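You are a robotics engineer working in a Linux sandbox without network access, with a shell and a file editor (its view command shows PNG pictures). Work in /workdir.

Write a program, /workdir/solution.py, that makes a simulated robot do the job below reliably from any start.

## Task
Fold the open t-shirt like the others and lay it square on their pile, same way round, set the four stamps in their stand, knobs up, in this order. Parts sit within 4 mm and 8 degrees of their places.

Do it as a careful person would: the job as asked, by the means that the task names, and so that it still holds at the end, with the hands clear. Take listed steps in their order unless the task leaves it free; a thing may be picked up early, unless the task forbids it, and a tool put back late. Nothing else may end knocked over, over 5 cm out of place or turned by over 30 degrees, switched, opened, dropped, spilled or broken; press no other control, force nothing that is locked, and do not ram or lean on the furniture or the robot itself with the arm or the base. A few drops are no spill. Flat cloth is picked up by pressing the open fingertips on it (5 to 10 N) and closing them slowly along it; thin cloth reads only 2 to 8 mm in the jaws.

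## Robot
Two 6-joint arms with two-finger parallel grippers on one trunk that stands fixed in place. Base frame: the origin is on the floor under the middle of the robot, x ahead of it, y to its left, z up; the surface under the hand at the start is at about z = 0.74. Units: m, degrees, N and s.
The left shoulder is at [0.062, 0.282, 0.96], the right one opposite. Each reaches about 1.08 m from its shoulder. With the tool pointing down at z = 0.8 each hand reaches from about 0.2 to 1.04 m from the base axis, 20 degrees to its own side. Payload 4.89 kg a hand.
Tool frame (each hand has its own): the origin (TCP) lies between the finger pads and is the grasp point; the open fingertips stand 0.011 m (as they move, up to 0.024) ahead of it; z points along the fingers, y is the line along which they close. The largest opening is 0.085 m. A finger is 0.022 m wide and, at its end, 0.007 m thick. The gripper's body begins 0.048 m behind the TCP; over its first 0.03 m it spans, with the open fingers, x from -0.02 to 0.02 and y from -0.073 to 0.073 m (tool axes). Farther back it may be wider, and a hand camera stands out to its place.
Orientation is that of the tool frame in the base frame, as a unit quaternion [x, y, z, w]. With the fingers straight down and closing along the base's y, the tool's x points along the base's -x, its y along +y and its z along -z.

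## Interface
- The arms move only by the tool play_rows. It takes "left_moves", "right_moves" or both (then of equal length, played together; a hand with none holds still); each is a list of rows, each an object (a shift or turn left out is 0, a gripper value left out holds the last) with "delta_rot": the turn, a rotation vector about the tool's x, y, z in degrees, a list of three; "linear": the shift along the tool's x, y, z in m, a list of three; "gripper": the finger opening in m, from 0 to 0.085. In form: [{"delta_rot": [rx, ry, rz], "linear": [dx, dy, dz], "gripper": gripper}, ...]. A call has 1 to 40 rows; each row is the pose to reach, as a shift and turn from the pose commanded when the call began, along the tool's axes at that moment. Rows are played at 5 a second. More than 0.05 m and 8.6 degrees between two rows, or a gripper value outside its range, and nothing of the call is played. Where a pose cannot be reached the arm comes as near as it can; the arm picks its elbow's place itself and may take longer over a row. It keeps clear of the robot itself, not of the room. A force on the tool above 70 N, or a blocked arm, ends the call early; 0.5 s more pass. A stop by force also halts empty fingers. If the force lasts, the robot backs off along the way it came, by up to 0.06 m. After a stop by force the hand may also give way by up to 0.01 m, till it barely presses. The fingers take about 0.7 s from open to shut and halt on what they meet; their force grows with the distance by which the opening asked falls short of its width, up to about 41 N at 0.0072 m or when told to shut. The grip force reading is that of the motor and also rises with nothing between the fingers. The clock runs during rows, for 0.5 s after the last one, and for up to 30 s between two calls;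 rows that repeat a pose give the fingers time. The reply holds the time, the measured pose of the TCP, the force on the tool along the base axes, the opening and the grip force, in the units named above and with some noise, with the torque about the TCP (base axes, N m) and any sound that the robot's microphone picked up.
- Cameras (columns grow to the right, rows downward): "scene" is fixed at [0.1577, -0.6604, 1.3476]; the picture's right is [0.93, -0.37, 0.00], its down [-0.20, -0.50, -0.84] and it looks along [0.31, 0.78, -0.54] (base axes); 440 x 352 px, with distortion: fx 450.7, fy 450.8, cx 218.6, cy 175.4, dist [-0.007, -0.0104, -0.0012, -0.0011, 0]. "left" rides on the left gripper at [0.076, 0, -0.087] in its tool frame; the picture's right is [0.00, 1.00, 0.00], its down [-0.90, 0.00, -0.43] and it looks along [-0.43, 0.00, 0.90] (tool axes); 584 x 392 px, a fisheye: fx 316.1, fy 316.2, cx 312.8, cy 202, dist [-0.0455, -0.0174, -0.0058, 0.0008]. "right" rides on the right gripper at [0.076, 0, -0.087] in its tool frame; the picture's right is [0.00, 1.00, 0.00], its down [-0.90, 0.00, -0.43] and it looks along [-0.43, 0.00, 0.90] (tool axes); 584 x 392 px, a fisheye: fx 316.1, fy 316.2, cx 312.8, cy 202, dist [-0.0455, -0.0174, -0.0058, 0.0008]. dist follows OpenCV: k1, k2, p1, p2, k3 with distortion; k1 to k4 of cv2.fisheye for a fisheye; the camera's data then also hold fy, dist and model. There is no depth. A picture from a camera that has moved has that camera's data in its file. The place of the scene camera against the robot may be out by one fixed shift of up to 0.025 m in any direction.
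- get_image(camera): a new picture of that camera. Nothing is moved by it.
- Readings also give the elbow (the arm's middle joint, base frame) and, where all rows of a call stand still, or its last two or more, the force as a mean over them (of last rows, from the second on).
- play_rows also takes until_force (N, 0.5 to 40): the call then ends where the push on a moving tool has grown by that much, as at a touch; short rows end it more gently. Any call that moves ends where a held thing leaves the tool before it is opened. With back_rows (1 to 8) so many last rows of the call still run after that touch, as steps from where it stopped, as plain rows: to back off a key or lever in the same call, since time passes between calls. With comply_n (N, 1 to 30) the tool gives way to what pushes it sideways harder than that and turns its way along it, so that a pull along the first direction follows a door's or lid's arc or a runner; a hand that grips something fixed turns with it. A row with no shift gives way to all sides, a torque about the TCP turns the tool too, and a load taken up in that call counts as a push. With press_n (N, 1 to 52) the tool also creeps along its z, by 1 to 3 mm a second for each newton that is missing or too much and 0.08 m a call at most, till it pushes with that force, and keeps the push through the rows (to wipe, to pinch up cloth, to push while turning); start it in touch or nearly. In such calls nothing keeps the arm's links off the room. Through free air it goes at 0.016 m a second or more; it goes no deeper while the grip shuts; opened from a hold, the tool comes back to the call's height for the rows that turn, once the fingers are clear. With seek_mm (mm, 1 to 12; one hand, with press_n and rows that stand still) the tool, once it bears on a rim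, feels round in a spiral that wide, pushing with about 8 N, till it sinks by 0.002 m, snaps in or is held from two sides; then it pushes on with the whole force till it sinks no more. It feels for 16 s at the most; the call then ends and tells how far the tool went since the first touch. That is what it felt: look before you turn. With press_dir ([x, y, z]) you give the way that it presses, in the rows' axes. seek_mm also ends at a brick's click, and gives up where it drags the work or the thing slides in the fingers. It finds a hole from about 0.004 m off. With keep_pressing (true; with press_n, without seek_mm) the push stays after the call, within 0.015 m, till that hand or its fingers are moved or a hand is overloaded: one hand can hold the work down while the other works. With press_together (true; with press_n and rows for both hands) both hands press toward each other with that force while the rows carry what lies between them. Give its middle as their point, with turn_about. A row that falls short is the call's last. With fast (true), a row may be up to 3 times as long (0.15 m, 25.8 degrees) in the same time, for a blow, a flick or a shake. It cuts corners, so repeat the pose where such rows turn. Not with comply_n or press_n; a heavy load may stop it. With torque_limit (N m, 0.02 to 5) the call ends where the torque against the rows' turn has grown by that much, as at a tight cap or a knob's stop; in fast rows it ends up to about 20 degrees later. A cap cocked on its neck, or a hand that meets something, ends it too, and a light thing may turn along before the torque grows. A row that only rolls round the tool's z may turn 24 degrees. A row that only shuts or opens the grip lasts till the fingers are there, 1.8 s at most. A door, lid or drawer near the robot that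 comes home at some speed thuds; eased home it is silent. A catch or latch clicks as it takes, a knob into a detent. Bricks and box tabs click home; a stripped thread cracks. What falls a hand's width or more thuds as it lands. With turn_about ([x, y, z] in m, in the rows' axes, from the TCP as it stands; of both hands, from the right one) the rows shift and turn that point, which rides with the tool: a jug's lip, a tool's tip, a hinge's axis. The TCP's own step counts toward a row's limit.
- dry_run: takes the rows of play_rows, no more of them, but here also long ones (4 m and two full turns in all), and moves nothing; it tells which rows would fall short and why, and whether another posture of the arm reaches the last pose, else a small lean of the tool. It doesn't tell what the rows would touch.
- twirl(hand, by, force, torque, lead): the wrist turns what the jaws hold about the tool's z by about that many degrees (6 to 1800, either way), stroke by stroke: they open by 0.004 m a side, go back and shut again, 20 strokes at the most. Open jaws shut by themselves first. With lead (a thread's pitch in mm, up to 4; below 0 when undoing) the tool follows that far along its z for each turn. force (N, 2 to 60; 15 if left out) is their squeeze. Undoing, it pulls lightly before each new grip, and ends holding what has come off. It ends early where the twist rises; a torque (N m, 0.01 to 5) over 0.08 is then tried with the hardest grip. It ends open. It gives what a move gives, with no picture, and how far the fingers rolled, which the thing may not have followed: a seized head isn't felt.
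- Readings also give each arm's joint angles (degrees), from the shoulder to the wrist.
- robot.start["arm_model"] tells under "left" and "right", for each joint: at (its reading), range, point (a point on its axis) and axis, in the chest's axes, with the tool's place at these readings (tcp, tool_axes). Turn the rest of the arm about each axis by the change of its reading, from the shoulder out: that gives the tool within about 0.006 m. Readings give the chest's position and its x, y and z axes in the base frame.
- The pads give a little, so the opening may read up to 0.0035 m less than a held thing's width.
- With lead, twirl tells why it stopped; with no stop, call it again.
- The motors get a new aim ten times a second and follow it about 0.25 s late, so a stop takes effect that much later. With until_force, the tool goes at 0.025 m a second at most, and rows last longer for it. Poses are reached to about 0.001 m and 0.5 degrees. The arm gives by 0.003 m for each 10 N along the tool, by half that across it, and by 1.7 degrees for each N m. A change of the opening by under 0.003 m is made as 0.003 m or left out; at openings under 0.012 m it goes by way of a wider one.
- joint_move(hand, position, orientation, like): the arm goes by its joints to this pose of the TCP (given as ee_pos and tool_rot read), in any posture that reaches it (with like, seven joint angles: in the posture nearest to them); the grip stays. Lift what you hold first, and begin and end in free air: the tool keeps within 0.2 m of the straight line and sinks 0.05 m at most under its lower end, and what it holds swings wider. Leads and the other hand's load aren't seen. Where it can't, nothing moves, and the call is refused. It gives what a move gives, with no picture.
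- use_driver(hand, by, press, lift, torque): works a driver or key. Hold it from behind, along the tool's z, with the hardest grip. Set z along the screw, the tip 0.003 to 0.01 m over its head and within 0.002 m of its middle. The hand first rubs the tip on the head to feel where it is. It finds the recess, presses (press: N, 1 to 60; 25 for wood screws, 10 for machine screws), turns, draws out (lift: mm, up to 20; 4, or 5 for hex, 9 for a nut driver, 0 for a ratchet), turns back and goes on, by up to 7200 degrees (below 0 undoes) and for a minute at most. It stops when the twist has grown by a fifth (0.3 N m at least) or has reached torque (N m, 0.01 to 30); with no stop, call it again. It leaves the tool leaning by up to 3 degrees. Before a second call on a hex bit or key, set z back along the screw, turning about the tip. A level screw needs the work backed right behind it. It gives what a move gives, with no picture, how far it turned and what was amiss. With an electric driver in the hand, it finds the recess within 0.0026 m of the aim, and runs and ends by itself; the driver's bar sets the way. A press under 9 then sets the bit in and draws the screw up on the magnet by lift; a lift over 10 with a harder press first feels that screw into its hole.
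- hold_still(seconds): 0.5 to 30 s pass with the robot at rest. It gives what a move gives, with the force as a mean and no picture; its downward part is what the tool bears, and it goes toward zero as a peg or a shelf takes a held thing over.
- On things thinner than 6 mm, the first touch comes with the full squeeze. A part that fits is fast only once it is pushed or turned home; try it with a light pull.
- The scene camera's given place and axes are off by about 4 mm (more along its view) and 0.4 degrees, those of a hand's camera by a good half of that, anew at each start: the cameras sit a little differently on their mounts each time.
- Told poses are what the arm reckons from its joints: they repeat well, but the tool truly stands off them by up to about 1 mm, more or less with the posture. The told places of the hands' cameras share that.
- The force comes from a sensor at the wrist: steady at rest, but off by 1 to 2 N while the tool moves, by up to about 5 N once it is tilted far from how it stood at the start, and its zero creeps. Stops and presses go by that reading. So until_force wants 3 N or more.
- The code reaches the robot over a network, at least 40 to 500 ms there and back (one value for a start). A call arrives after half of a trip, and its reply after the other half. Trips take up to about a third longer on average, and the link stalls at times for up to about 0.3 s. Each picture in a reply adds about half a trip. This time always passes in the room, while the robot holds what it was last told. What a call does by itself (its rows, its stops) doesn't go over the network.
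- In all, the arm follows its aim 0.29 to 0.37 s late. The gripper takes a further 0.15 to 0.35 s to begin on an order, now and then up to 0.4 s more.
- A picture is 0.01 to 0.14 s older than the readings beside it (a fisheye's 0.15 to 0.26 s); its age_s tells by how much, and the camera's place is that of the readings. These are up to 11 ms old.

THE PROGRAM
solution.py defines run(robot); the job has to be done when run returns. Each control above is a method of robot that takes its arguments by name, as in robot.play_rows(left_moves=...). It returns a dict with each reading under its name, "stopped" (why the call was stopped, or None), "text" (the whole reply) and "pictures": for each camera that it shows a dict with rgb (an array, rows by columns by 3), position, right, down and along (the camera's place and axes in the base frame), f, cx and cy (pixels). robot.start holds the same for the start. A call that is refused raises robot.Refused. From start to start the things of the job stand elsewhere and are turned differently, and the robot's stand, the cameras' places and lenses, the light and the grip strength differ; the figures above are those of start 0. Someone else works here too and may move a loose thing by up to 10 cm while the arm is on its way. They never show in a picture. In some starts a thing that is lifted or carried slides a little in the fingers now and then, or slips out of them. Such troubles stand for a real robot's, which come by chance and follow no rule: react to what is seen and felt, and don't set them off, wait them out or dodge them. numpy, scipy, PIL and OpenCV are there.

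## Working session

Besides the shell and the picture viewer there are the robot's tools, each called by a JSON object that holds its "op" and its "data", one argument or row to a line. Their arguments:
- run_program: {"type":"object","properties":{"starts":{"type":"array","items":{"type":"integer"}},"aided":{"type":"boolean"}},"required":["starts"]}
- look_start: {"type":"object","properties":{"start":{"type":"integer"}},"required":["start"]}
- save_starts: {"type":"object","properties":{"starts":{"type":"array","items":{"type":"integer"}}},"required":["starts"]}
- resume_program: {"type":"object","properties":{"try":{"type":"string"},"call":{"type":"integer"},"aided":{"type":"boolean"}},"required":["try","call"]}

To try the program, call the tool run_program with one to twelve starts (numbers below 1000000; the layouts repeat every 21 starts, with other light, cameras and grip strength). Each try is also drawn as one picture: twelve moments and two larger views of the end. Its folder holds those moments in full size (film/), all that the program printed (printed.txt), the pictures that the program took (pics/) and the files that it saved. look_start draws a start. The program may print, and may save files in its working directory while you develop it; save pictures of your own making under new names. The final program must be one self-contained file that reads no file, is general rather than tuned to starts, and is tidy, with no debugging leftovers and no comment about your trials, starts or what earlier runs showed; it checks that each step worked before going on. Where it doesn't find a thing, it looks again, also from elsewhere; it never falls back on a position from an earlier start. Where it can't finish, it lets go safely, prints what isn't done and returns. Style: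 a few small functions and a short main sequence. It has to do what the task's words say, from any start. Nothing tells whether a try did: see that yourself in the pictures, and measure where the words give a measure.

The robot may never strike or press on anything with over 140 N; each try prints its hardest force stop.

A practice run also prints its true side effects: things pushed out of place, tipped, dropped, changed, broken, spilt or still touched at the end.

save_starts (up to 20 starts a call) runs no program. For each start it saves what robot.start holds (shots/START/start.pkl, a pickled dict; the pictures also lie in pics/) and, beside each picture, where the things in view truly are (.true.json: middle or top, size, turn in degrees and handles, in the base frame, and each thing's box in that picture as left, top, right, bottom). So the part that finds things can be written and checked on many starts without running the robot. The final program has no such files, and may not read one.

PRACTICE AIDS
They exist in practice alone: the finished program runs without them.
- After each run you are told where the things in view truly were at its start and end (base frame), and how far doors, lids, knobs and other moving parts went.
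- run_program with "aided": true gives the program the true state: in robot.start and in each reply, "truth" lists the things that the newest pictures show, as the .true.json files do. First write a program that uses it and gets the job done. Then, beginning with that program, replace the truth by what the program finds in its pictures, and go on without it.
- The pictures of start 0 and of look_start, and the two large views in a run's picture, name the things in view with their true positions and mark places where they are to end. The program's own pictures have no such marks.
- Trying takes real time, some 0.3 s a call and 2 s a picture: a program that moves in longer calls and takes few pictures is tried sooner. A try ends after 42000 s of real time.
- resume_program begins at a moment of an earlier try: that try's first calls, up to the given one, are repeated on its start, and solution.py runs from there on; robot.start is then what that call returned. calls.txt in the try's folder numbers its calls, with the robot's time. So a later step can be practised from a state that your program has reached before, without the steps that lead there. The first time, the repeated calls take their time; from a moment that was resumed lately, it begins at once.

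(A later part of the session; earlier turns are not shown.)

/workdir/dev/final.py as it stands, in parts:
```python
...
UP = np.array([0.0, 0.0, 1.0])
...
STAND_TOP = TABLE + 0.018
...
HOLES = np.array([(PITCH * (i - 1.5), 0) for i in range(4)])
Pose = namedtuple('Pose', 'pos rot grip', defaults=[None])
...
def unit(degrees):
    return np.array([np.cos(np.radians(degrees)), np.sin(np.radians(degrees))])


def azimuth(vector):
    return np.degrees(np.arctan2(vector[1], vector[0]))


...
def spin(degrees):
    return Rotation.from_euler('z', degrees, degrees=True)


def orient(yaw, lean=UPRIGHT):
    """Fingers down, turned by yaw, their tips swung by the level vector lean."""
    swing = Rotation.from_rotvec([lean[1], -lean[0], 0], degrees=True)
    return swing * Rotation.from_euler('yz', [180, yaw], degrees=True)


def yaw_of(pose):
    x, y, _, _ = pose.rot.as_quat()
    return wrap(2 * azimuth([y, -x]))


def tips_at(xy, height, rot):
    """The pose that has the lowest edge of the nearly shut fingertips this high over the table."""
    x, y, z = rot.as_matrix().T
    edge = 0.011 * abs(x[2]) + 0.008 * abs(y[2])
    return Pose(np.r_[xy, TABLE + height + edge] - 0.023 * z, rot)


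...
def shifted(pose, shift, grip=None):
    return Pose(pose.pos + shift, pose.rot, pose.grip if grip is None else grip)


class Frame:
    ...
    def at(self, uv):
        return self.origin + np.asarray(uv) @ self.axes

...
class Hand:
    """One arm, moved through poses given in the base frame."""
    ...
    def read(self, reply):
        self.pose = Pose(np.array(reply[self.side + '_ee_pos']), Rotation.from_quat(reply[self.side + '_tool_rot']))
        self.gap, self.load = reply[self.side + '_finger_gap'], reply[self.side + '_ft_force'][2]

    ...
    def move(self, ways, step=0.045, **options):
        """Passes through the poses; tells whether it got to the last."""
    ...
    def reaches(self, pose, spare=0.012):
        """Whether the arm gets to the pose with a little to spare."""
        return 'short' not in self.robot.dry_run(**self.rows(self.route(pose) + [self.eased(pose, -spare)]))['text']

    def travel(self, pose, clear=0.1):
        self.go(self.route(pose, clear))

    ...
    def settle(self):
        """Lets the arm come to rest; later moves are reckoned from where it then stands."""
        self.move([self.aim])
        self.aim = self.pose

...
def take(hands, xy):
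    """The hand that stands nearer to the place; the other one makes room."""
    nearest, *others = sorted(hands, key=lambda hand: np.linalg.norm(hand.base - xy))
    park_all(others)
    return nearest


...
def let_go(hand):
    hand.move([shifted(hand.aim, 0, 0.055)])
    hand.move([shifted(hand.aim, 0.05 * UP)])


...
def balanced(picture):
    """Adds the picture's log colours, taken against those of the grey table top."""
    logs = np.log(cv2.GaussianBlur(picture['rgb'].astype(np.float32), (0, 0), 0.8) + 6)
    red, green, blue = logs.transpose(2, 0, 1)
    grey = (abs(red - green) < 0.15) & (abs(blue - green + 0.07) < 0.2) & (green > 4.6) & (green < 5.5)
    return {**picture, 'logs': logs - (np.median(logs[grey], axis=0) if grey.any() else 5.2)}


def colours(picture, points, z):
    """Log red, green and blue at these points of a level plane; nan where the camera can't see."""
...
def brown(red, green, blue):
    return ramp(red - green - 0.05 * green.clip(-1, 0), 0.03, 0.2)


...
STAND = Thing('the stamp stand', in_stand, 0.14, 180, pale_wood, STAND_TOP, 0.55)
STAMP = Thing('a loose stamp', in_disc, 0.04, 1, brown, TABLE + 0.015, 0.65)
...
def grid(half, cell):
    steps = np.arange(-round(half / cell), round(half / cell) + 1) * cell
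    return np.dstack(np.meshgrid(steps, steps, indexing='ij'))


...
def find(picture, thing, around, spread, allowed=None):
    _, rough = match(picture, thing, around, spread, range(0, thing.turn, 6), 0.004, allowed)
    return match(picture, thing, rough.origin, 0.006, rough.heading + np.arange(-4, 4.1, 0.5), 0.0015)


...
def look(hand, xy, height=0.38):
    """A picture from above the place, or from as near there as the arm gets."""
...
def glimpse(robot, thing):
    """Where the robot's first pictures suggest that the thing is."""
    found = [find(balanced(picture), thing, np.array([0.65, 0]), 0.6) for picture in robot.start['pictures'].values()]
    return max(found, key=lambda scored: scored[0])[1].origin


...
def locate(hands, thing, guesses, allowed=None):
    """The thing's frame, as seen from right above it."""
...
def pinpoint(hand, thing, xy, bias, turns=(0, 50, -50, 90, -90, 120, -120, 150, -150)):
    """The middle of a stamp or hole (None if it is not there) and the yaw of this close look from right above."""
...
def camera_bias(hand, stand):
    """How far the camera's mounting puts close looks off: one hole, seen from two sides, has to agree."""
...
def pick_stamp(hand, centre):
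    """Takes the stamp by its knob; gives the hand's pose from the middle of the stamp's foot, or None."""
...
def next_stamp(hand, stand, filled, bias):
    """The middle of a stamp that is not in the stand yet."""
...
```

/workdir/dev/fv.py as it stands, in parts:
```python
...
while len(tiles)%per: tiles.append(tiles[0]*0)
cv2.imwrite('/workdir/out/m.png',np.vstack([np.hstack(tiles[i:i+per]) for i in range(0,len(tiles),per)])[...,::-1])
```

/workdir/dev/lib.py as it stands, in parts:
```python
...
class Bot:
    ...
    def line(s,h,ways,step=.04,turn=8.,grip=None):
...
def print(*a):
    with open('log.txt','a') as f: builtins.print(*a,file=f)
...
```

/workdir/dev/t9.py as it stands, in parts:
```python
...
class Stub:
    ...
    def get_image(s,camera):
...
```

```bash
cd /workdir; ls runs | tail -50; cat dev/seq.py; cat dev/tail_pics.py; ls runs/032_start156 runs/032_start156/pics | head -120
```

```text
028_start95
028_start99
029_start105
029_start106
029_start107
029_start108
029_start109
029_start110
029_start111
029_start112
029_start113
029_start114
029_start116
029_start120
030_start123
030_start126
030_start127
030_start128
030_start129
030_start130
030_start131
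030_start132
030_start134
030_start135
030_start137
030_start140
031_start141
031_start142
031_start143
031_start144
031_start145
031_start146
031_start147
031_start148
031_start149
031_start150
031_start151
031_start152
032_start153
032_start154
032_start155
032_start156
032_start157
032_start158
032_start159
032_start160
032_start161
032_start162
032_start163
032_start165
# seq.py batch starts : one letter per picture. S shirt area, P pile, o stand overview, . close look, ? elsewhere
import sys,glob,json,os,numpy as np
P=json.load(open('/workdir/dev/piles.json'))
for s in sys.argv[2:]:
    d=f'/workdir/runs/{sys.argv[1]}_start{s}'; x,y,_=P[str(int(s)%21)]
    T={int(l.split()[0]):float(l.split()[1]) for l in open(d+'/calls.txt')}
    C=sorted((int(os.path.basename(f).split('_')[0]),json.load(open(f))['position']) for f in glob.glob(d+'/pics/*.json') if '000_' not in f)
    near=[i for i,c in enumerate(C) if np.hypot(c[1][0]-x,c[1][1]-y)<.13]; out=''
    last=None
    for i,(n,p) in enumerate(C):
        if i<=near[-1]: out+='P' if i in near else 'S'
        elif p[2]<1.0: out+='.'
        else: out+='o' if last is None or np.hypot(p[0]-last[0],p[1]-last[1])<.05 or i<near[-1]+3 else '?'; last=p if out[-1]=='o' else last
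    print(s,out,'shirt done at',T.get(C[near[-1]][0]),'end',max(T.values()))
# tail_pics.py run n cols : the last n pictures of a run, and its calls from there
import glob,cv2,numpy as np,os,sys
d='/workdir/runs/'+sys.argv[1]; n=int(sys.argv[2]); cols=int(sys.argv[3]); skip=int(sys.argv[4]) if len(sys.argv)>4 else 0
C=sorted((int(os.path.basename(f).split('_')[0]),f) for f in glob.glob(d+'/pics/*.png') if '000_' not in f); C=C[len(C)-n-skip:len(C)-skip]
ims=[]
for k,f in C: im=cv2.imread(f)[:,60:540].copy(); cv2.putText(im,str(k),(5,20),0,.7,(0,0,255),2); ims.append(im)
while len(ims)%cols: ims.append(ims[0]*0)
cv2.imwrite('/workdir/out/'+(sys.argv[5] if len(sys.argv)>5 else 'm')+'.png',np.vstack([np.hstack(ims[i:i+cols]) for i in range(0,len(ims),cols)]))
print(' '.join('%s:%s:%s'%(l.split()[0],l.split()[1],l.split()[3][0]) for l in open(d+'/calls.txt').read().strip().split('\n')[C[0][0]-1:]))
runs/032_start156:
calls.txt
film
film.png
pics
printed.txt
solution.py

runs/032_start156/pics:
000_left.json
000_left.png
000_right.json
000_right.png
000_scene.json
000_scene.png
006_left.json
006_left.png
011_left.json
011_left.png
016_left.json
016_left.png
023_left.json
023_left.png
045_left.json
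045_left.png
050_left.json
050_left.png
063_left.json
063_left.png
068_left.json
068_left.png
082_left.json
082_left.png
087_left.json
087_left.png
093_left.json
093_left.png
103_left.json
103_left.png
132_left.json
132_left.png
176_left.json
176_left.png
222_left.json
222_left.png
227_right.json
227_right.png
232_right.json
232_right.png
236_right.json
236_right.png
240_right.json
240_right.png
245_right.json
245_right.png
249_right.json
249_right.png
253_right.json
253_right.png
263_right.json
263_right.png
274_right.json
274_right.png
278_right.json
278_right.png
282_right.json
282_right.png
287_right.json
287_right.png
297_right.json
297_right.png
305_right.json
305_right.png
309_right.json
309_right.png
313_right.json
313_right.png
322_right.json
322_right.png
333_right.json
333_right.png
```

```bash
cd /workdir; cat dev/t9.py; cat > dev/f1.py <<'EOF'
# gather hole features from all overview pictures of the stamp phase
import sys,glob,json,os,pickle,numpy as np,cv2
sys.path.insert(0,'/workdir/dev')
import final as F
from multiprocessing import Pool
def load(f):
    j=json.load(open(f)); rgb=cv2.imread(f[:-5]+'.png')[:,:,::-1]
    p={k:(np.array(v) if isinstance(v,list) else v) for k,v in j.items()}; p['rgb']=rgb
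    return p
def work(d):
    out=[]
    C=sorted((int(os.path.basename(f).split('_')[0]),f) for f in glob.glob(d+'/pics/*.json') if '000_' not in f and 'true' not in f and 'scene' not in f)
    close=[i for i,(n,f) in enumerate(C) if json.load(open(f))['position'][2]<1.0]
    if not close: return out
    for n,f in C[max(0,close[0]-1):]:
        p=load(f)
        if p['position'][2]<1.0: continue
        p=F.balanced(p)
        c=p['position']+p['along']*(p['position'][2]-.74)/-p['along'][2]
        s,fr=F.find(p,F.STAND,p['position'][:2],.15)
        if s<.5: continue
        L=[F.colours(p,h+F.grid(.03,.001),F.STAND_TOP+.01) for h in fr.at(F.HOLES)]
        out.append((os.path.basename(d),n,s,fr.origin,fr.heading,np.array(L,np.float16)))
    return out
if __name__=='__main__':
    D=sorted(d for b in ('021','026','027','031','032') for d in glob.glob(f'/workdir/runs/{b}_start*'))
    with Pool(8) as P: R=sum(P.map(work,D),[])
    pickle.dump(R,open('/workdir/out/fill.pkl','wb')); print(len(R))
EOF
nproc; cat runs/032_start156/pics/263_right.json; time python3 dev/f1.py
```

```text
# smoke test of solution.py against a stub that replays the pictures of a recorded run (nearest pose, in order)
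import pickle,glob,sys,traceback
exec(open('/workdir/solution.py').read())
runs=sys.argv[1:]
snaps=[(f,pickle.load(open(f,'rb'))[0]) for r in runs for f in sorted(glob.glob(f'/workdir/runs/{r}/snap*.pkl')) if not any(k in f for k in('under','grip','hang','_one','side'))]
class Stub:
    class Refused(Exception): pass
    def __init__(s):
        s.start=pickle.load(open(f'/workdir/shots/{int(runs[0].split("start")[1])%21}/start.pkl','rb')); s.r=dict(s.start); s.i=0; s.n=0
    def play_rows(s,**k):
        s.n+=1; s.r['stopped']=None
        for h in ('left','right'):
            if h+'_moves' in k:
                rows=k[h+'_moves']; assert 1<=len(rows)<=40
                P=np.array([[0,0,0]]+[r['linear'] for r in rows]); assert np.linalg.norm(np.diff(P,axis=0),axis=1).max()<=.05
                row=rows[-1]; R=Rotation.from_quat(s.r[h+'_tool_rot'])
                p=np.array(s.r[h+'_ee_pos'])+R.apply(row['linear'])
                if k.get('until_force')==3: p[2]=.805; s.r['stopped']='touch'
                s.r[h+'_ee_pos']=list(p); s.r[h+'_tool_rot']=list((R*Rotation.from_rotvec(row['delta_rot'],degrees=True)).as_quat())
                g=[r['gripper'] for r in rows if 'gripper' in r]
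                assert all(0<=x<=.085 for x in g),g
                if g: s.r[h+'_finger_gap']=max(g[-1],s.thick)
        return dict(s.r)
    thick=.004; cnt={}
    def dry_run(s,**k): return {'text':'ok'}
    def get_image(s,camera):
        p=np.array(s.r[camera+'_ee_pos'])+Rotation.from_quat(s.r[camera+'_tool_rot']).apply(CAMERA)
        st=[f.name for f in traceback.extract_stack()]
        tags={'fold_in_half':['flat'],'fold_side':['half'],'survey_pile':['pile'],'lift_packet':['packet'],'draw_square':['pre','mid'],'check_square':['fin']}
        for fn,tg in tags.items():
            if fn in st:
                L=[x for x in snaps if any(x[0].endswith('_'+t+'.pkl') for t in tg)]; k=s.cnt[fn]=s.cnt.get(fn,-1)+1
                print('pic',L[k][0][-16:],fn); return {'pictures':{camera:L[k][1]}}
        if 'fold_shirt' in st:
            f,c=min([x for x in snaps[:3]+[x for x in snaps if '_pile' in x[0]]],key=lambda x:np.linalg.norm(x[1]['position']-p)); print('pic',f[-16:],st[3:-3]); return {'pictures':{camera:c}}
        d=[np.linalg.norm(c['position']-p)+(.004*(j-s.i) if j>s.i else .03+.03*(s.i-j)) for j,(f,c) in enumerate(snaps)]
        s.i=int(np.argmin(d)); print('pic',snaps[s.i][0][-16:],round(min(d),3),[f.name for f in traceback.extract_stack()[2:-2]])
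        return {'pictures':{camera:snaps[s.i][1]}}
_s=set_stamps
def set_stamps(h): h[0].robot.thick=.0255; _s(h)
r=Stub(); run(r); print(r.n,'moves')
2
{"position": [0.6798, -0.2362, 0.9393], "right": [-0.2899, 0.957, 0.0004], "down": [0.8662, 0.2622, 0.4255], "along": [0.4071, 0.1237, -0.905], "f": 316.1, "cx": 312.8, "cy": 202.0, "fy": 316.2, "dist": [-0.0455, -0.0174, -0.0058, 0.0008], "model": "fisheye", "age_s": 0.196}1002
real	1m36.979s
user	3m4.108s
sys	0m4.573s
```

```bash
cd /workdir; cat > dev/f2.py <<'EOF'
import pickle,sys,numpy as np,cv2
sys.path.insert(0,'/workdir/dev')
import final as F
R=pickle.load(open('/workdir/out/fill.pkl','rb'))
g=F.grid(.03,.001); r=np.hypot(g[...,0],g[...,1])
rows=[]
for d,n,s,o,h,L in R:
    L=L.astype(np.float32)
    for i in range(4):
        red,gr,bl=L[i]; m=r<.018
        rg=(red-gr)[m]; 
        if np.isnan(rg).any(): continue
        old=F.brown(red,gr,bl)[(abs(g)<=.016).all(axis=2)].mean()
        rows.append((d,n,i,old,np.mean(rg),np.percentile(rg,75),np.mean(red[m]),np.percentile(red[m],75),np.mean((red-bl)[m]), np.mean((np.exp(red)-np.exp(gr))[m]),L[i]))
A=np.array([x[3:10] for x in rows]); print(len(A))
import matplotlib; matplotlib.use('Agg'); import matplotlib.pyplot as plt
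fig,ax=plt.subplots(2,2,figsize=(12,9)); ax=ax.ravel()
ax[0].plot(A[:,0],A[:,3],'.',ms=2); ax[0].set_xlabel('old'); ax[0].set_ylabel('mean red')
ax[1].plot(A[:,1],A[:,3],'.',ms=2); ax[1].set_xlabel('mean rg'); ax[1].set_ylabel('mean red')
ax[2].plot(A[:,2],A[:,4],'.',ms=2); ax[2].set_xlabel('p75 rg'); ax[2].set_ylabel('p75 red')
ax[3].plot(A[:,6],A[:,3],'.',ms=2); ax[3].set_xlabel('linear r-g'); ax[3].set_ylabel('mean red')
plt.savefig('/workdir/out/m.png',dpi=80)
pickle.dump(rows,open('/workdir/out/fill2.pkl','wb'))
EOF
python3 dev/f2.py
```

```text
4000Traceback (most recent call last):
  File "/workdir/dev/f2.py", line 16, in <module>
    import matplotlib; matplotlib.use('Agg'); import matplotlib.pyplot as plt
    ^^^^^^^^^^^^^^^^^
ModuleNotFoundError: No module named 'matplotlib'
```

```bash
cd /workdir; cat > dev/plot.py <<'EOF'
import numpy as np,cv2
def scatter(x,y,xl='',yl='',c=None,W=520,H=400):
    im=np.full((H,W,3),255,np.uint8); x=np.asarray(x,float); y=np.asarray(y,float)
    x0,x1,y0,y1=x.min(),x.max(),y.min(),y.max()
    X=lambda v:int(50+(v-x0)/(x1-x0+1e-12)*(W-70)); Y=lambda v:int(H-35-(v-y0)/(y1-y0+1e-12)*(H-60))
    for v in np.linspace(x0,x1,7): cv2.line(im,(X(v),20),(X(v),H-35),(225,225,225)); cv2.putText(im,'%.3g'%v,(X(v)-18,H-18),0,.38,(0,0,0))
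    for v in np.linspace(y0,y1,7): cv2.line(im,(50,Y(v)),(W-20,Y(v)),(225,225,225)); cv2.putText(im,'%.3g'%v,(2,Y(v)+4),0,.38,(0,0,0))
    for i,(a,b) in enumerate(zip(x,y)): cv2.circle(im,(X(a),Y(b)),1 if len(x)>500 else 3,(200,0,0) if c is None else [(200,0,0),(0,0,220),(0,150,0),(0,0,0)][int(c[i])],-1)
    cv2.putText(im,f'x: {xl}   y: {yl}',(50,14),0,.45,(0,0,0)); return im
def sheet(ims,cols,f='/workdir/out/m.png'):
    ims=list(ims)
    while len(ims)%cols: ims.append(ims[0]*0)
    cv2.imwrite(f,np.vstack([np.hstack(ims[i:i+cols]) for i in range(0,len(ims),cols)]))
EOF
python3 - <<'EOF'
import re
s=open('/workdir/dev/f2.py').read()
s=s[:s.index('import matplotlib')]+'''
from plot import *
sheet([scatter(A[:,0],A[:,3],'old','mean red'),scatter(A[:,1],A[:,3],'mean rg','mean red'),scatter(A[:,2],A[:,4],'p75 rg','p75 red'),scatter(A[:,6],A[:,3],'lin r-g','mean red')],2)
pickle.dump(rows,open('/workdir/out/fill2.pkl','wb'))
'''
open('/workdir/dev/f2.py','w').write(s)
EOF
python3 dev/f2.py
```

```text
4000
```

View /workdir/out/m.png

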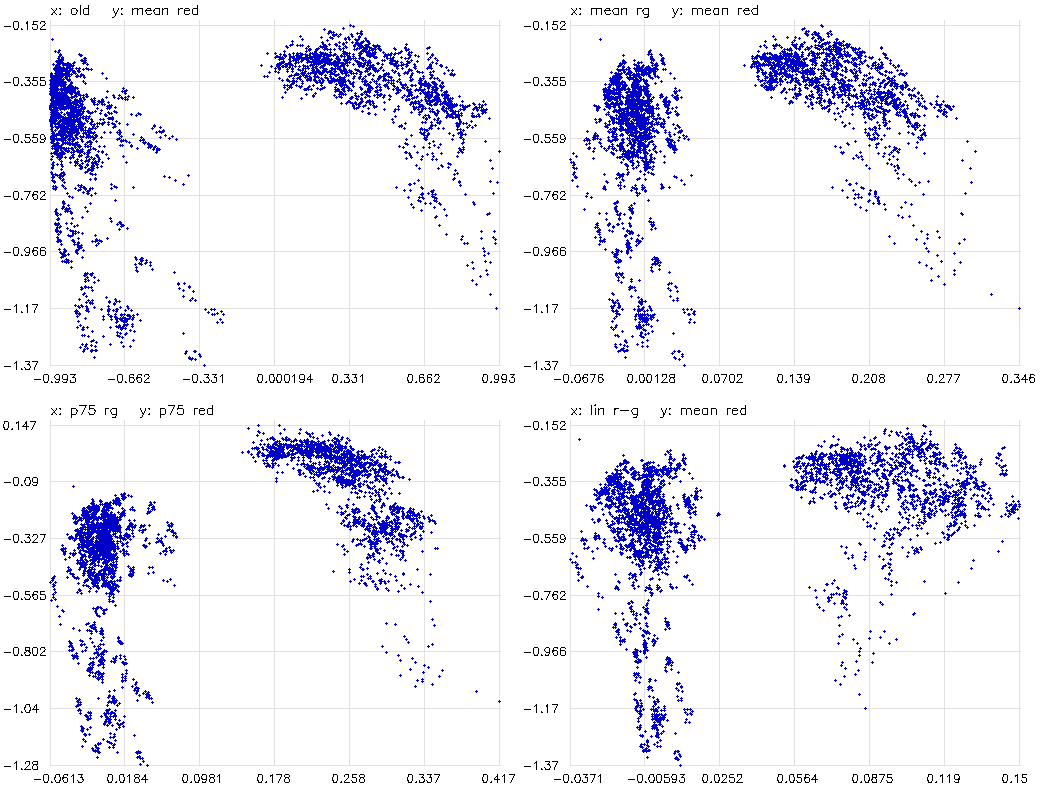

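```bash
cd /workdir; ls runs/032_start156/pics/*right.png | tail -22 | xargs -n1 basename | tr '\n' ' '; python3 dev/tail_pics.py 032_start156 9 3 0 m
```

```text
000_right.png 227_right.png 232_right.png 236_right.png 240_right.png 245_right.png 249_right.png 253_right.png 263_right.png 274_right.png 278_right.png 282_right.png 287_right.png 297_right.png 305_right.png 309_right.png 313_right.png 322_right.png 333_right.png 278:342.5:d 279:342.8:d 280:343.0:d 281:343.3:d 282:343.5:d 283:348.0:p 284:349.0:p 285:349.3:g 286:349.7:d 287:349.9:d 288:354.4:p 289:355.4:p 290:357.5:p 291:359.3:p 292:359.6:d 293:362.2:p 294:363.3:p 295:363.5:g 296:365.5:p 297:368.2:p 298:369.4:p 299:371.1:p 300:372.4:p 301:377.4:p
```

View /workdir/out/m.png

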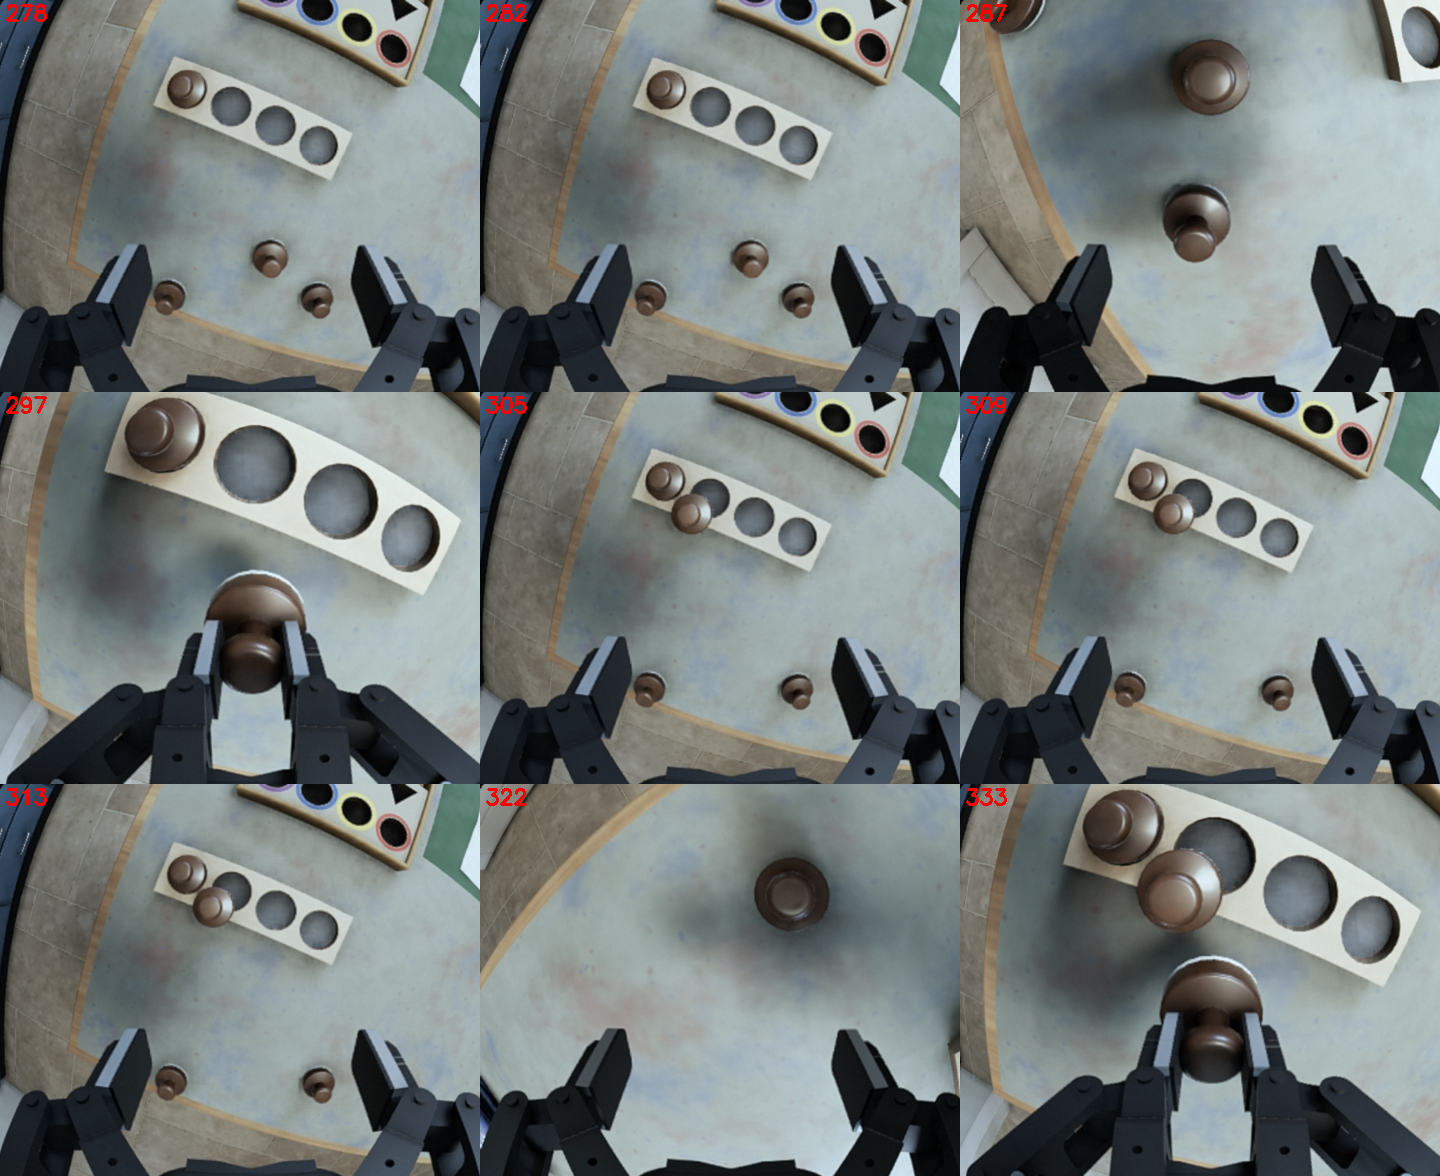

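```bash
cd /workdir; cat > dev/h1.py <<'EOF'


# ---- dev harness: put stamps in odd places and take pictures
import pickle
def snap(hand, tag):
    hand.settle()
    r = hand.robot.get_image(camera=hand.side)
    pickle.dump((r['pictures'][hand.side], r.get('truth')), open(f'snap_{tag}.pkl', 'wb'))
    return r.get('truth')

def run(robot):
    hands = [Hand(robot, 'left'), Hand(robot, 'right')]
    stand = locate(hands, STAND, [glimpse(robot, STAND)])
    hand = take(hands, stand.origin)
    bias = camera_bias(hand, stand)
    rng = np.random.default_rng(int(abs(hand.pose.pos[0]) * 1e6))
    done = []
    for k in range(4):
        c = next_stamp(hand, stand, done, bias)
        hold = pick_stamp(hand, c)
        if hold is None:
            continue
        ahead = azimuth(c - hand.base)
        if k < 2:
            yaw = ahead + rng.choice([-90, 90]) + rng.uniform(-30, 30)
            pose = tips_at(c, 0.035, orient(yaw, -68 * unit(yaw)))
            print('reach', hand.reaches(pose))
            hand.travel(pose, clear=0.12)
            hand.move([shifted(hand.aim, 0, 0.06)] * 3)
            hand.move([shifted(hand.aim, 0.08 * UP)])
            done.append(c)
        else:
            xy = stand.at(HOLES[0] + (0, 0.036)) if k == 2 else stand.at(HOLES[3] + (0.004, 0.008))
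            turn = spin(azimuth(xy - hand.base) - yaw_of(hold))
            hand.travel(Pose(turn.apply(hold.pos) + np.r_[xy, STAND_TOP + 0.01], turn * hold.rot), clear=0.11)
            let_go(hand)
            done.append(xy)
        look(hand, stand.origin)
        truth = snap(hand, f'over{k}')
        stamps = [t for t in truth if 'stamp' in str(t.get('name', '')) and 'stand' not in t['name']]
        near = min(stamps, key=lambda t: np.linalg.norm(np.array(t.get('middle', t.get('top')))[:2] - done[-1]))
        print(k, near)
        done[-1] = np.array(near.get('middle', near.get('top')))[:2]
    for k, xy in enumerate(done):
        print(k, pinpoint(hand, STAMP, xy, bias))
        snap(hand, f'close{k}')
EOF
python3 -c "
import json;print(json.load(open('shots/0/pics/000_scene.true.json')))" | cut -c1-2500; cat dev/final.py dev/h1.py > solution.py
```

```text
{'time_s': 0.0, 'things': [{'name': 'blue t-shirt', 'centre': [0.506, -0.25, 0.742], 'corners': [[0.283, -0.428, 0.742], [0.634, -0.496, 0.743], [0.608, 0.008, 0.743], [0.266, -0.096, 0.742]], 'top_z': 0.748, 'own_corners': [[0.283, -0.428, 0.742], [0.266, -0.096, 0.742], [0.608, 0.008, 0.743], [0.634, -0.496, 0.743]], 'lies_open': 1.0, 'neck': [0.709, -0.239, 0.742], 'box': [154, 204, 442, 354]}, {'name': 'round stamp', 'centre': [0.33, 0.109, 0.763], 'size': [0.046, 0.046, 0.046], 'yaw': 72.0, 'tilt': 0, 'foot_top_z': [0.74, 0.786], 'box': [147, 188, 169, 214]}, {'name': 'round stamp', 'centre': [0.319, 0.242, 0.763], 'size': [0.046, 0.046, 0.046], 'yaw': 2.0, 'tilt': 0, 'foot_top_z': [0.74, 0.786], 'box': [128, 160, 149, 184]}, {'name': 'round stamp', 'centre': [0.407, -0.052, 0.763], 'size': [0.046, 0.046, 0.046], 'yaw': -17.0, 'tilt': 0, 'foot_top_z': [0.74, 0.786], 'box': [206, 224, 230, 254]}, {'name':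 'round stamp', 'centre': [0.457, 0.216, 0.763], 'size': [0.046, 0.046, 0.046], 'yaw': 17.0, 'tilt': 0, 'foot_top_z': [0.74, 0.786], 'box': [187, 154, 206, 177]}, {'name': 'stamp stand', 'centre': [0.565, 0.15, 0.749], 'size': [0.232, 0.064, 0.018], 'yaw': -90.0, 'tilt': 0, 'foot_top_z': [0.74, 0.758], 'box': [218, 147, 283, 207]}, {'name': 'kit case', 'centre': [0.855, 0.11, 0.757], 'size': [0.226, 0.345, 0.034], 'yaw': 90.0, 'tilt': 0, 'foot_top_z': [0.74, 0.774], 'box': [276, 127, 442, 201]}, {'name': 'napkin', 'centre': [0.88, -0.26, 0.741], 'corners': [[1.008, -0.422, 0.741], [1.044, -0.128, 0.741], [0.748, -0.097, 0.742], [0.722, -0.392, 0.741]], 'top_z': 0.75, 'own_corners': [[1.044, -0.128, 0.741], [0.748, -0.097, 0.742], [0.722, -0.392, 0.741], [1.008, -0.422, 0.741]], 'lies_open': 0.99, 'box': [374, 205, 442, 290]}, {'name': 'hexagonal resist block', 'centre': [0.75, -0.545, 0.758], 'size': [0.048, 0.042, 0.036], 'yaw': 107.0, 'tilt': 0, 'foot_top_z': [0.74, 0.776]}]}
```

```bash
cd /workdir; sed -i "s/t.get('middle', t.get('top'))/t['centre']/; s/near.get('middle', near.get('top'))/near['centre']/" dev/h1.py; cat dev/final.py dev/h1.py > solution.py
```

```text
(no output)
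```

{"op": "run_program", "data": {
  "starts": [0,9,18,4],
  "aided": true
}}

```text
start 0: the program crashed; ended at 35 s after 28 calls; force stops 0; side effects: pt stamp2 is still touched; picture: runs/033_start0/film.png
truly, at the start (base frame, m): blue t-shirt middle [0.506, -0.25, 0.742], its own corners (two of the hem, then the upper outer ends) [[0.283, -0.428, 0.742], [0.266, -0.096, 0.742], [0.608, 0.008, 0.743], [0.634, -0.496, 0.743]], the middle of its top edge [0.709, -0.239, 0.742], 100% lying open; round stamp middle [0.33, 0.109, 0.763], turned 72.0 degrees; round stamp middle [0.319, 0.242, 0.763], turned 2.0 degrees; round stamp middle [0.407, -0.052, 0.763], turned -17.0 degrees; round stamp middle [0.457, 0.216, 0.763], turned 17.0 degrees; stamp stand middle [0.565, 0.15, 0.749], turned -90.0 degrees; kit case middle [0.855, 0.11, 0.757], turned 90.0 degrees; napkin middle [0.88, -0.26, 0.741], its own corners [[1.044, -0.128, 0.741], [0.748, -0.097, 0.742], [0.722, -0.392, 0.741], [1.008, -0.422, 0.741]], 99% lying open; hexagonal resist block middle [0.75, -0.545, 0.758], turned 107.0 degrees
truly, at the end (base frame, m): blue t-shirt middle [0.506, -0.25, 0.742], its own corners (two of the hem, then the upper outer ends) [[0.283, -0.428, 0.742], [0.266, -0.096, 0.742], [0.608, 0.008, 0.743], [0.634, -0.496, 0.743]], the middle of its top edge [0.709, -0.239, 0.742], 100% lying open; round stamp middle [0.33, 0.109, 0.763], turned 72.0 degrees; round stamp middle [0.392, -0.032, 0.848], turned -71.0 degrees; round stamp middle [0.457, 0.216, 0.763], turned 17.0 degrees; folded blue t-shirt middle [0.465, -0.621, 0.771], turned -98.0 degrees; stamp stand middle [0.565, 0.15, 0.749], turned -90.0 degrees; folded blue t-shirt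 middle [0.464, -0.624, 0.75], turned -100.0 degrees; hexagonal resist block middle [0.75, -0.545, 0.758], turned 107.0 degrees
reach False
Traceback (most recent call last):
  File "solution.py", line 796, in run
    hand.travel(pose, clear=0.12)
    ~~~~~~~~~~~^^^^^^^^^^^^^^^^^^
  File "solution.py", line 173, in travel
    self.go(self.route(pose, clear))
    ~~~~~~~^^^^^^^^^^^^^^^^^^^^^^^^^
  File "solution.py", line 150, in go
    raise Trouble(f'the {self.side} hand was stopped on its way')
<run_path>.Trouble: the left hand was stopped on its way

start 9: the program crashed; ended at 64 s after 52 calls; force stops 0; side effects: pt stamp2 is still touched; picture: runs/033_start9/film.png
truly, at the start (base frame, m): blue t-shirt middle [0.744, 0.25, 0.742], its own corners (two of the hem, then the upper outer ends) [[0.966, 0.428, 0.742], [0.984, 0.096, 0.742], [0.642, -0.008, 0.743], [0.616, 0.496, 0.743]], the middle of its top edge [0.541, 0.239, 0.742], 100% lying open; round stamp middle [0.874, 0.031, 0.763], turned -140.0 degrees; round stamp middle [0.849, -0.147, 0.763], turned 6.0 degrees; round stamp middle [0.84, -0.058, 0.763], turned 106.0 degrees; round stamp middle [0.955, -0.162, 0.763], turned -105.0 degrees; kit case middle [0.395, -0.11, 0.757], turned -90.0 degrees; stamp stand middle [0.685, -0.15, 0.749], turned 90.0 degrees; hexagonal resist block middle [0.5, 0.545, 0.758], turned -73.0 degrees; blue indigo pot middle [0.425, 0.545, 0.766], turned -90.0 degrees; folded blue t-shirt middle [0.776, 0.655, 0.771], turned 98.0 degrees
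truly, at the end (base frame, m): blue t-shirt middle [0.744, 0.25, 0.742], its own corners (two of the hem, then the upper outer ends) [[0.966, 0.428, 0.742], [0.984, 0.096, 0.742], [0.642, -0.008, 0.743], [0.616, 0.496, 0.743]], the middle of its top edge [0.541, 0.239, 0.742], 100% lying open; round stamp middle [0.874, 0.031, 0.763], turned -140.0 degrees; round stamp middle [0.846, -0.188, 0.763], turned 69.0 degrees; round stamp middle [0.759, -0.097, 0.842], turned 69.0 degrees; round stamp middle [0.955, -0.162, 0.763], turned -105.0 degrees; stamp stand middle [0.685, -0.15, 0.749], turned 90.0 degrees; blue indigo pot middle [0.425, 0.545, 0.766], turned -90.0 degrees; hexagonal resist block middle [0.5, 0.545, 0.758], turned -73.0 degrees; red madder pot middle [0.387, 0.625, 0.766], turned -90.0 degrees; square resist block middle [0.462, 0.625, 0.758], turned -73.0 degrees; triangular resist block middle [0.356, 0.547, 0.758], turned -73.0 degrees; purple logwood pot middle [0.312, 0.625, 0.766], turned -90.0 degrees; yellow weld pot middle [0.275, 0.545, 0.766], turned -90.0 degrees; kit case middle [0.395, -0.11, 0.757], turned -90.0 degrees; napkin middle [0.37, 0.26, 0.741], its own corners [[0.206, 0.127, 0.741], [0.502, 0.097, 0.742], [0.528, 0.392, 0.741], [0.242, 0.422, 0.741]], 99% lying open; folded blue t-shirt middle [0.776, 0.655, 0.771], turned 98.0 degrees
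reach True
0 {'name': 'round stamp', 'centre': [0.846, -0.188, 0.763], 'size': [0.046, 0.046, 0.046], 'yaw': 69.0, 'tilt': 0, 'foot_top_z': [0.74, 0.786]}
reach False
Traceback (most recent call last):
  File "solution.py", line 796, in run
    hand.travel(pose, clear=0.12)
    ~~~~~~~~~~~^^^^^^^^^^^^^^^^^^
  File "solution.py", line 173, in travel
    self.go(self.route(pose, clear))
    ~~~~~~~^^^^^^^^^^^^^^^^^^^^^^^^^
  File "solution.py", line 150, in go
    raise Trouble(f'the {self.side} hand was stopped on its way')
<run_path>.Trouble: the right hand was stopped on its way

start 18: the program ran to its end; ended at 152 s after 171 calls; force stops 0; side effects: none; picture: runs/033_start18/film.png
truly, at the start (base frame, m): blue t-shirt middle [0.806, -0.25, 0.742], its own corners (two of the hem, then the upper outer ends) [[0.583, -0.428, 0.742], [0.566, -0.096, 0.742], [0.908, 0.008, 0.743], [0.934, -0.496, 0.743]], the middle of its top edge [1.009, -0.239, 0.742], 100% lying open; round stamp middle [0.771, 0.147, 0.763], turned -76.0 degrees; round stamp middle [0.657, 0.232, 0.763], turned -23.0 degrees; round stamp middle [0.722, 0.048, 0.763], turned -4.0 degrees; round stamp middle [0.6, 0.093, 0.763], turned -89.0 degrees
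truly, at the end (base frame, m): blue t-shirt middle [0.806, -0.25, 0.742], its own corners (two of the hem, then the upper outer ends) [[0.583, -0.428, 0.742], [0.566, -0.096, 0.742], [0.908, 0.008, 0.743], [0.934, -0.496, 0.743]], the middle of its top edge [1.009, -0.239, 0.742], 100% lying open; round stamp middle [0.753, 0.119, 0.763], turned -9.0 degrees; round stamp middle [0.77, 0.069, 0.759], turned -134.0 degrees; round stamp middle [0.708, 0.017, 0.763], turned 92.0 degrees; round stamp middle [0.868, 0.232, 0.776], turned -84.0 degrees; stamp stand middle [0.865, 0.15, 0.749], turned -90.0 degrees; kit case middle [1.155, 0.11, 0.757], turned 90.0 degrees
reach True
0 {'name': 'round stamp', 'centre': [0.708, 0.017, 0.763], 'size': [0.046, 0.046, 0.046], 'yaw': 92.0, 'tilt': 0, 'foot_top_z': [0.74, 0.786]}
reach False
1 {'name': 'round stamp', 'centre': [0.753, 0.119, 0.763], 'size': [0.046, 0.046, 0.046], 'yaw': -9.0, 'tilt': 0, 'foot_top_z': [0.74, 0.786]}
2 {'name': 'round stamp', 'centre': [0.77, 0.069, 0.759], 'size': [0.046, 0.046, 0.046], 'yaw': -134.0, 'tilt': 111, 'foot_top_z': [0.723, 0.795]}
3 {'name': 'round stamp', 'centre': [0.868, 0.232, 0.776], 'size': [0.046, 0.046, 0.046], 'yaw': -84.0, 'tilt': 26, 'foot_top_z': [0.741, 0.811]}
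0 (array([0.70873618, 0.01775683]), np.float64(-31.878041776944464))
1 (array([0.75345161, 0.11939834]), np.float64(-23.477399892092922))
2 (None, np.float64(-26.306235186991263))
3 (None, np.float64(-13.098150794718759))

start 4: the program ran to its end; ended at 166 s after 138 calls; force stops 0; side effects: none; picture: runs/033_start4/film.png
truly, at the start (base frame, m): blue t-shirt middle [0.744, 0.1, 0.742], its own corners (two of the hem, then the upper outer ends) [[0.966, 0.278, 0.742], [0.984, -0.054, 0.742], [0.642, -0.158, 0.743], [0.616, 0.346, 0.743]], the middle of its top edge [0.541, 0.089, 0.742], 100% lying open; round stamp middle [0.825, -0.194, 0.763], turned -135.0 degrees; round stamp middle [0.903, -0.417, 0.763], turned 20.0 degrees; round stamp middle [0.921, -0.295, 0.763], turned 89.0 degrees; round stamp middle [0.758, -0.325, 0.763], turned 95.0 degrees; stamp stand middle [0.685, -0.3, 0.749], turned 90.0 degrees; kit case middle [0.395, -0.26, 0.757], turned -90.0 degrees; napkin middle [0.37, 0.11, 0.741], its own corners [[0.206, -0.023, 0.741], [0.502, -0.053, 0.742], [0.528, 0.242, 0.741], [0.242, 0.272, 0.741]], 99% lying open
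truly, at the end (base frame, m): blue t-shirt middle [0.744, 0.1, 0.742], its own corners (two of the hem, then the upper outer ends) [[0.966, 0.278, 0.742], [0.984, -0.054, 0.742], [0.642, -0.158, 0.743], [0.616, 0.346, 0.743]], the middle of its top edge [0.541, 0.089, 0.742], 100% lying open; round stamp middle [0.817, -0.155, 0.763], turned 134.0 degrees; round stamp middle [0.688, -0.215, 0.774], turned 43.0 degrees; round stamp middle [0.926, -0.279, 0.763], turned -16.0 degrees; round stamp middle [0.58, -0.42, 0.759], turned -161.0 degrees; stamp stand middle [0.685, -0.3, 0.749], turned 90.0 degrees; red madder pot middle [0.387, 0.475, 0.766], turned -90.0 degrees; square resist block middle [0.462, 0.475, 0.758], turned -73.0 degrees; purple logwood pot middle [0.312, 0.475, 0.766], turned -90.0 degrees; blue indigo pot middle [0.425, 0.395, 0.766], turned -90.0 degrees; hexagonal resist block middle [0.5, 0.395, 0.758], turned -73.0 degrees; triangular resist block middle [0.356, 0.397, 0.758], turned -73.0 degrees; kit case middle [0.395, -0.26, 0.757], turned -90.0 degrees; yellow weld pot middle [0.275, 0.395, 0.766], turned -90.0 degrees; folded blue t-shirt middle [0.771, 0.498, 0.771], turned 106.0 degrees; folded blue t-shirt middle [0.772, 0.49, 0.75], turned 104.0 degrees
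reach True
0 {'name': 'round stamp', 'centre': [0.926, -0.279, 0.763], 'size': [0.046, 0.046, 0.046], 'yaw': -16.0, 'tilt': 0, 'foot_top_z': [0.74, 0.786]}
reach True
1 {'name': 'round stamp', 'centre': [0.817, -0.155, 0.763], 'size': [0.046, 0.046, 0.046], 'yaw': 134.0, 'tilt': 0, 'foot_top_z': [0.74, 0.786]}
2 {'name': 'round stamp', 'centre': [0.58, -0.42, 0.759], 'size': [0.046, 0.046, 0.046], 'yaw': -161.0, 'tilt': 111, 'foot_top_z': [0.723, 0.795]}
3 {'name': 'round stamp', 'centre': [0.688, -0.215, 0.774], 'size': [0.046, 0.046, 0.046], 'yaw': 43.0, 'tilt': 16, 'foot_top_z': [0.744, 0.804]}
0 (array([ 0.92680054, -0.27919006]), np.float64(99.24761165411786))
1 (array([ 0.81767256, -0.1552613 ]), np.float64(19.293417550724303))
2 (None, np.float64(0.0))
3 (array([ 0.6855892 , -0.21630002]), np.float64(18.078397593253804))
```

```bash
cd /workdir; cp dev/final.py solution.py; cat > dev/h1v.py <<'EOF'
import pickle,cv2,numpy as np,sys
sys.path.insert(0,'/workdir/dev')
from plot import sheet
ims=[]
for s in (18,4):
    for t in ('over3','close2','close3'):
        p,tr=pickle.load(open(f'/workdir/runs/033_start{s}/snap_{t}.pkl','rb'))
        ims.append(np.ascontiguousarray(p['rgb'][:,50:540,::-1]))
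sheet(ims,3)
EOF
python3 dev/h1v.py
```

```text
(no output)
```

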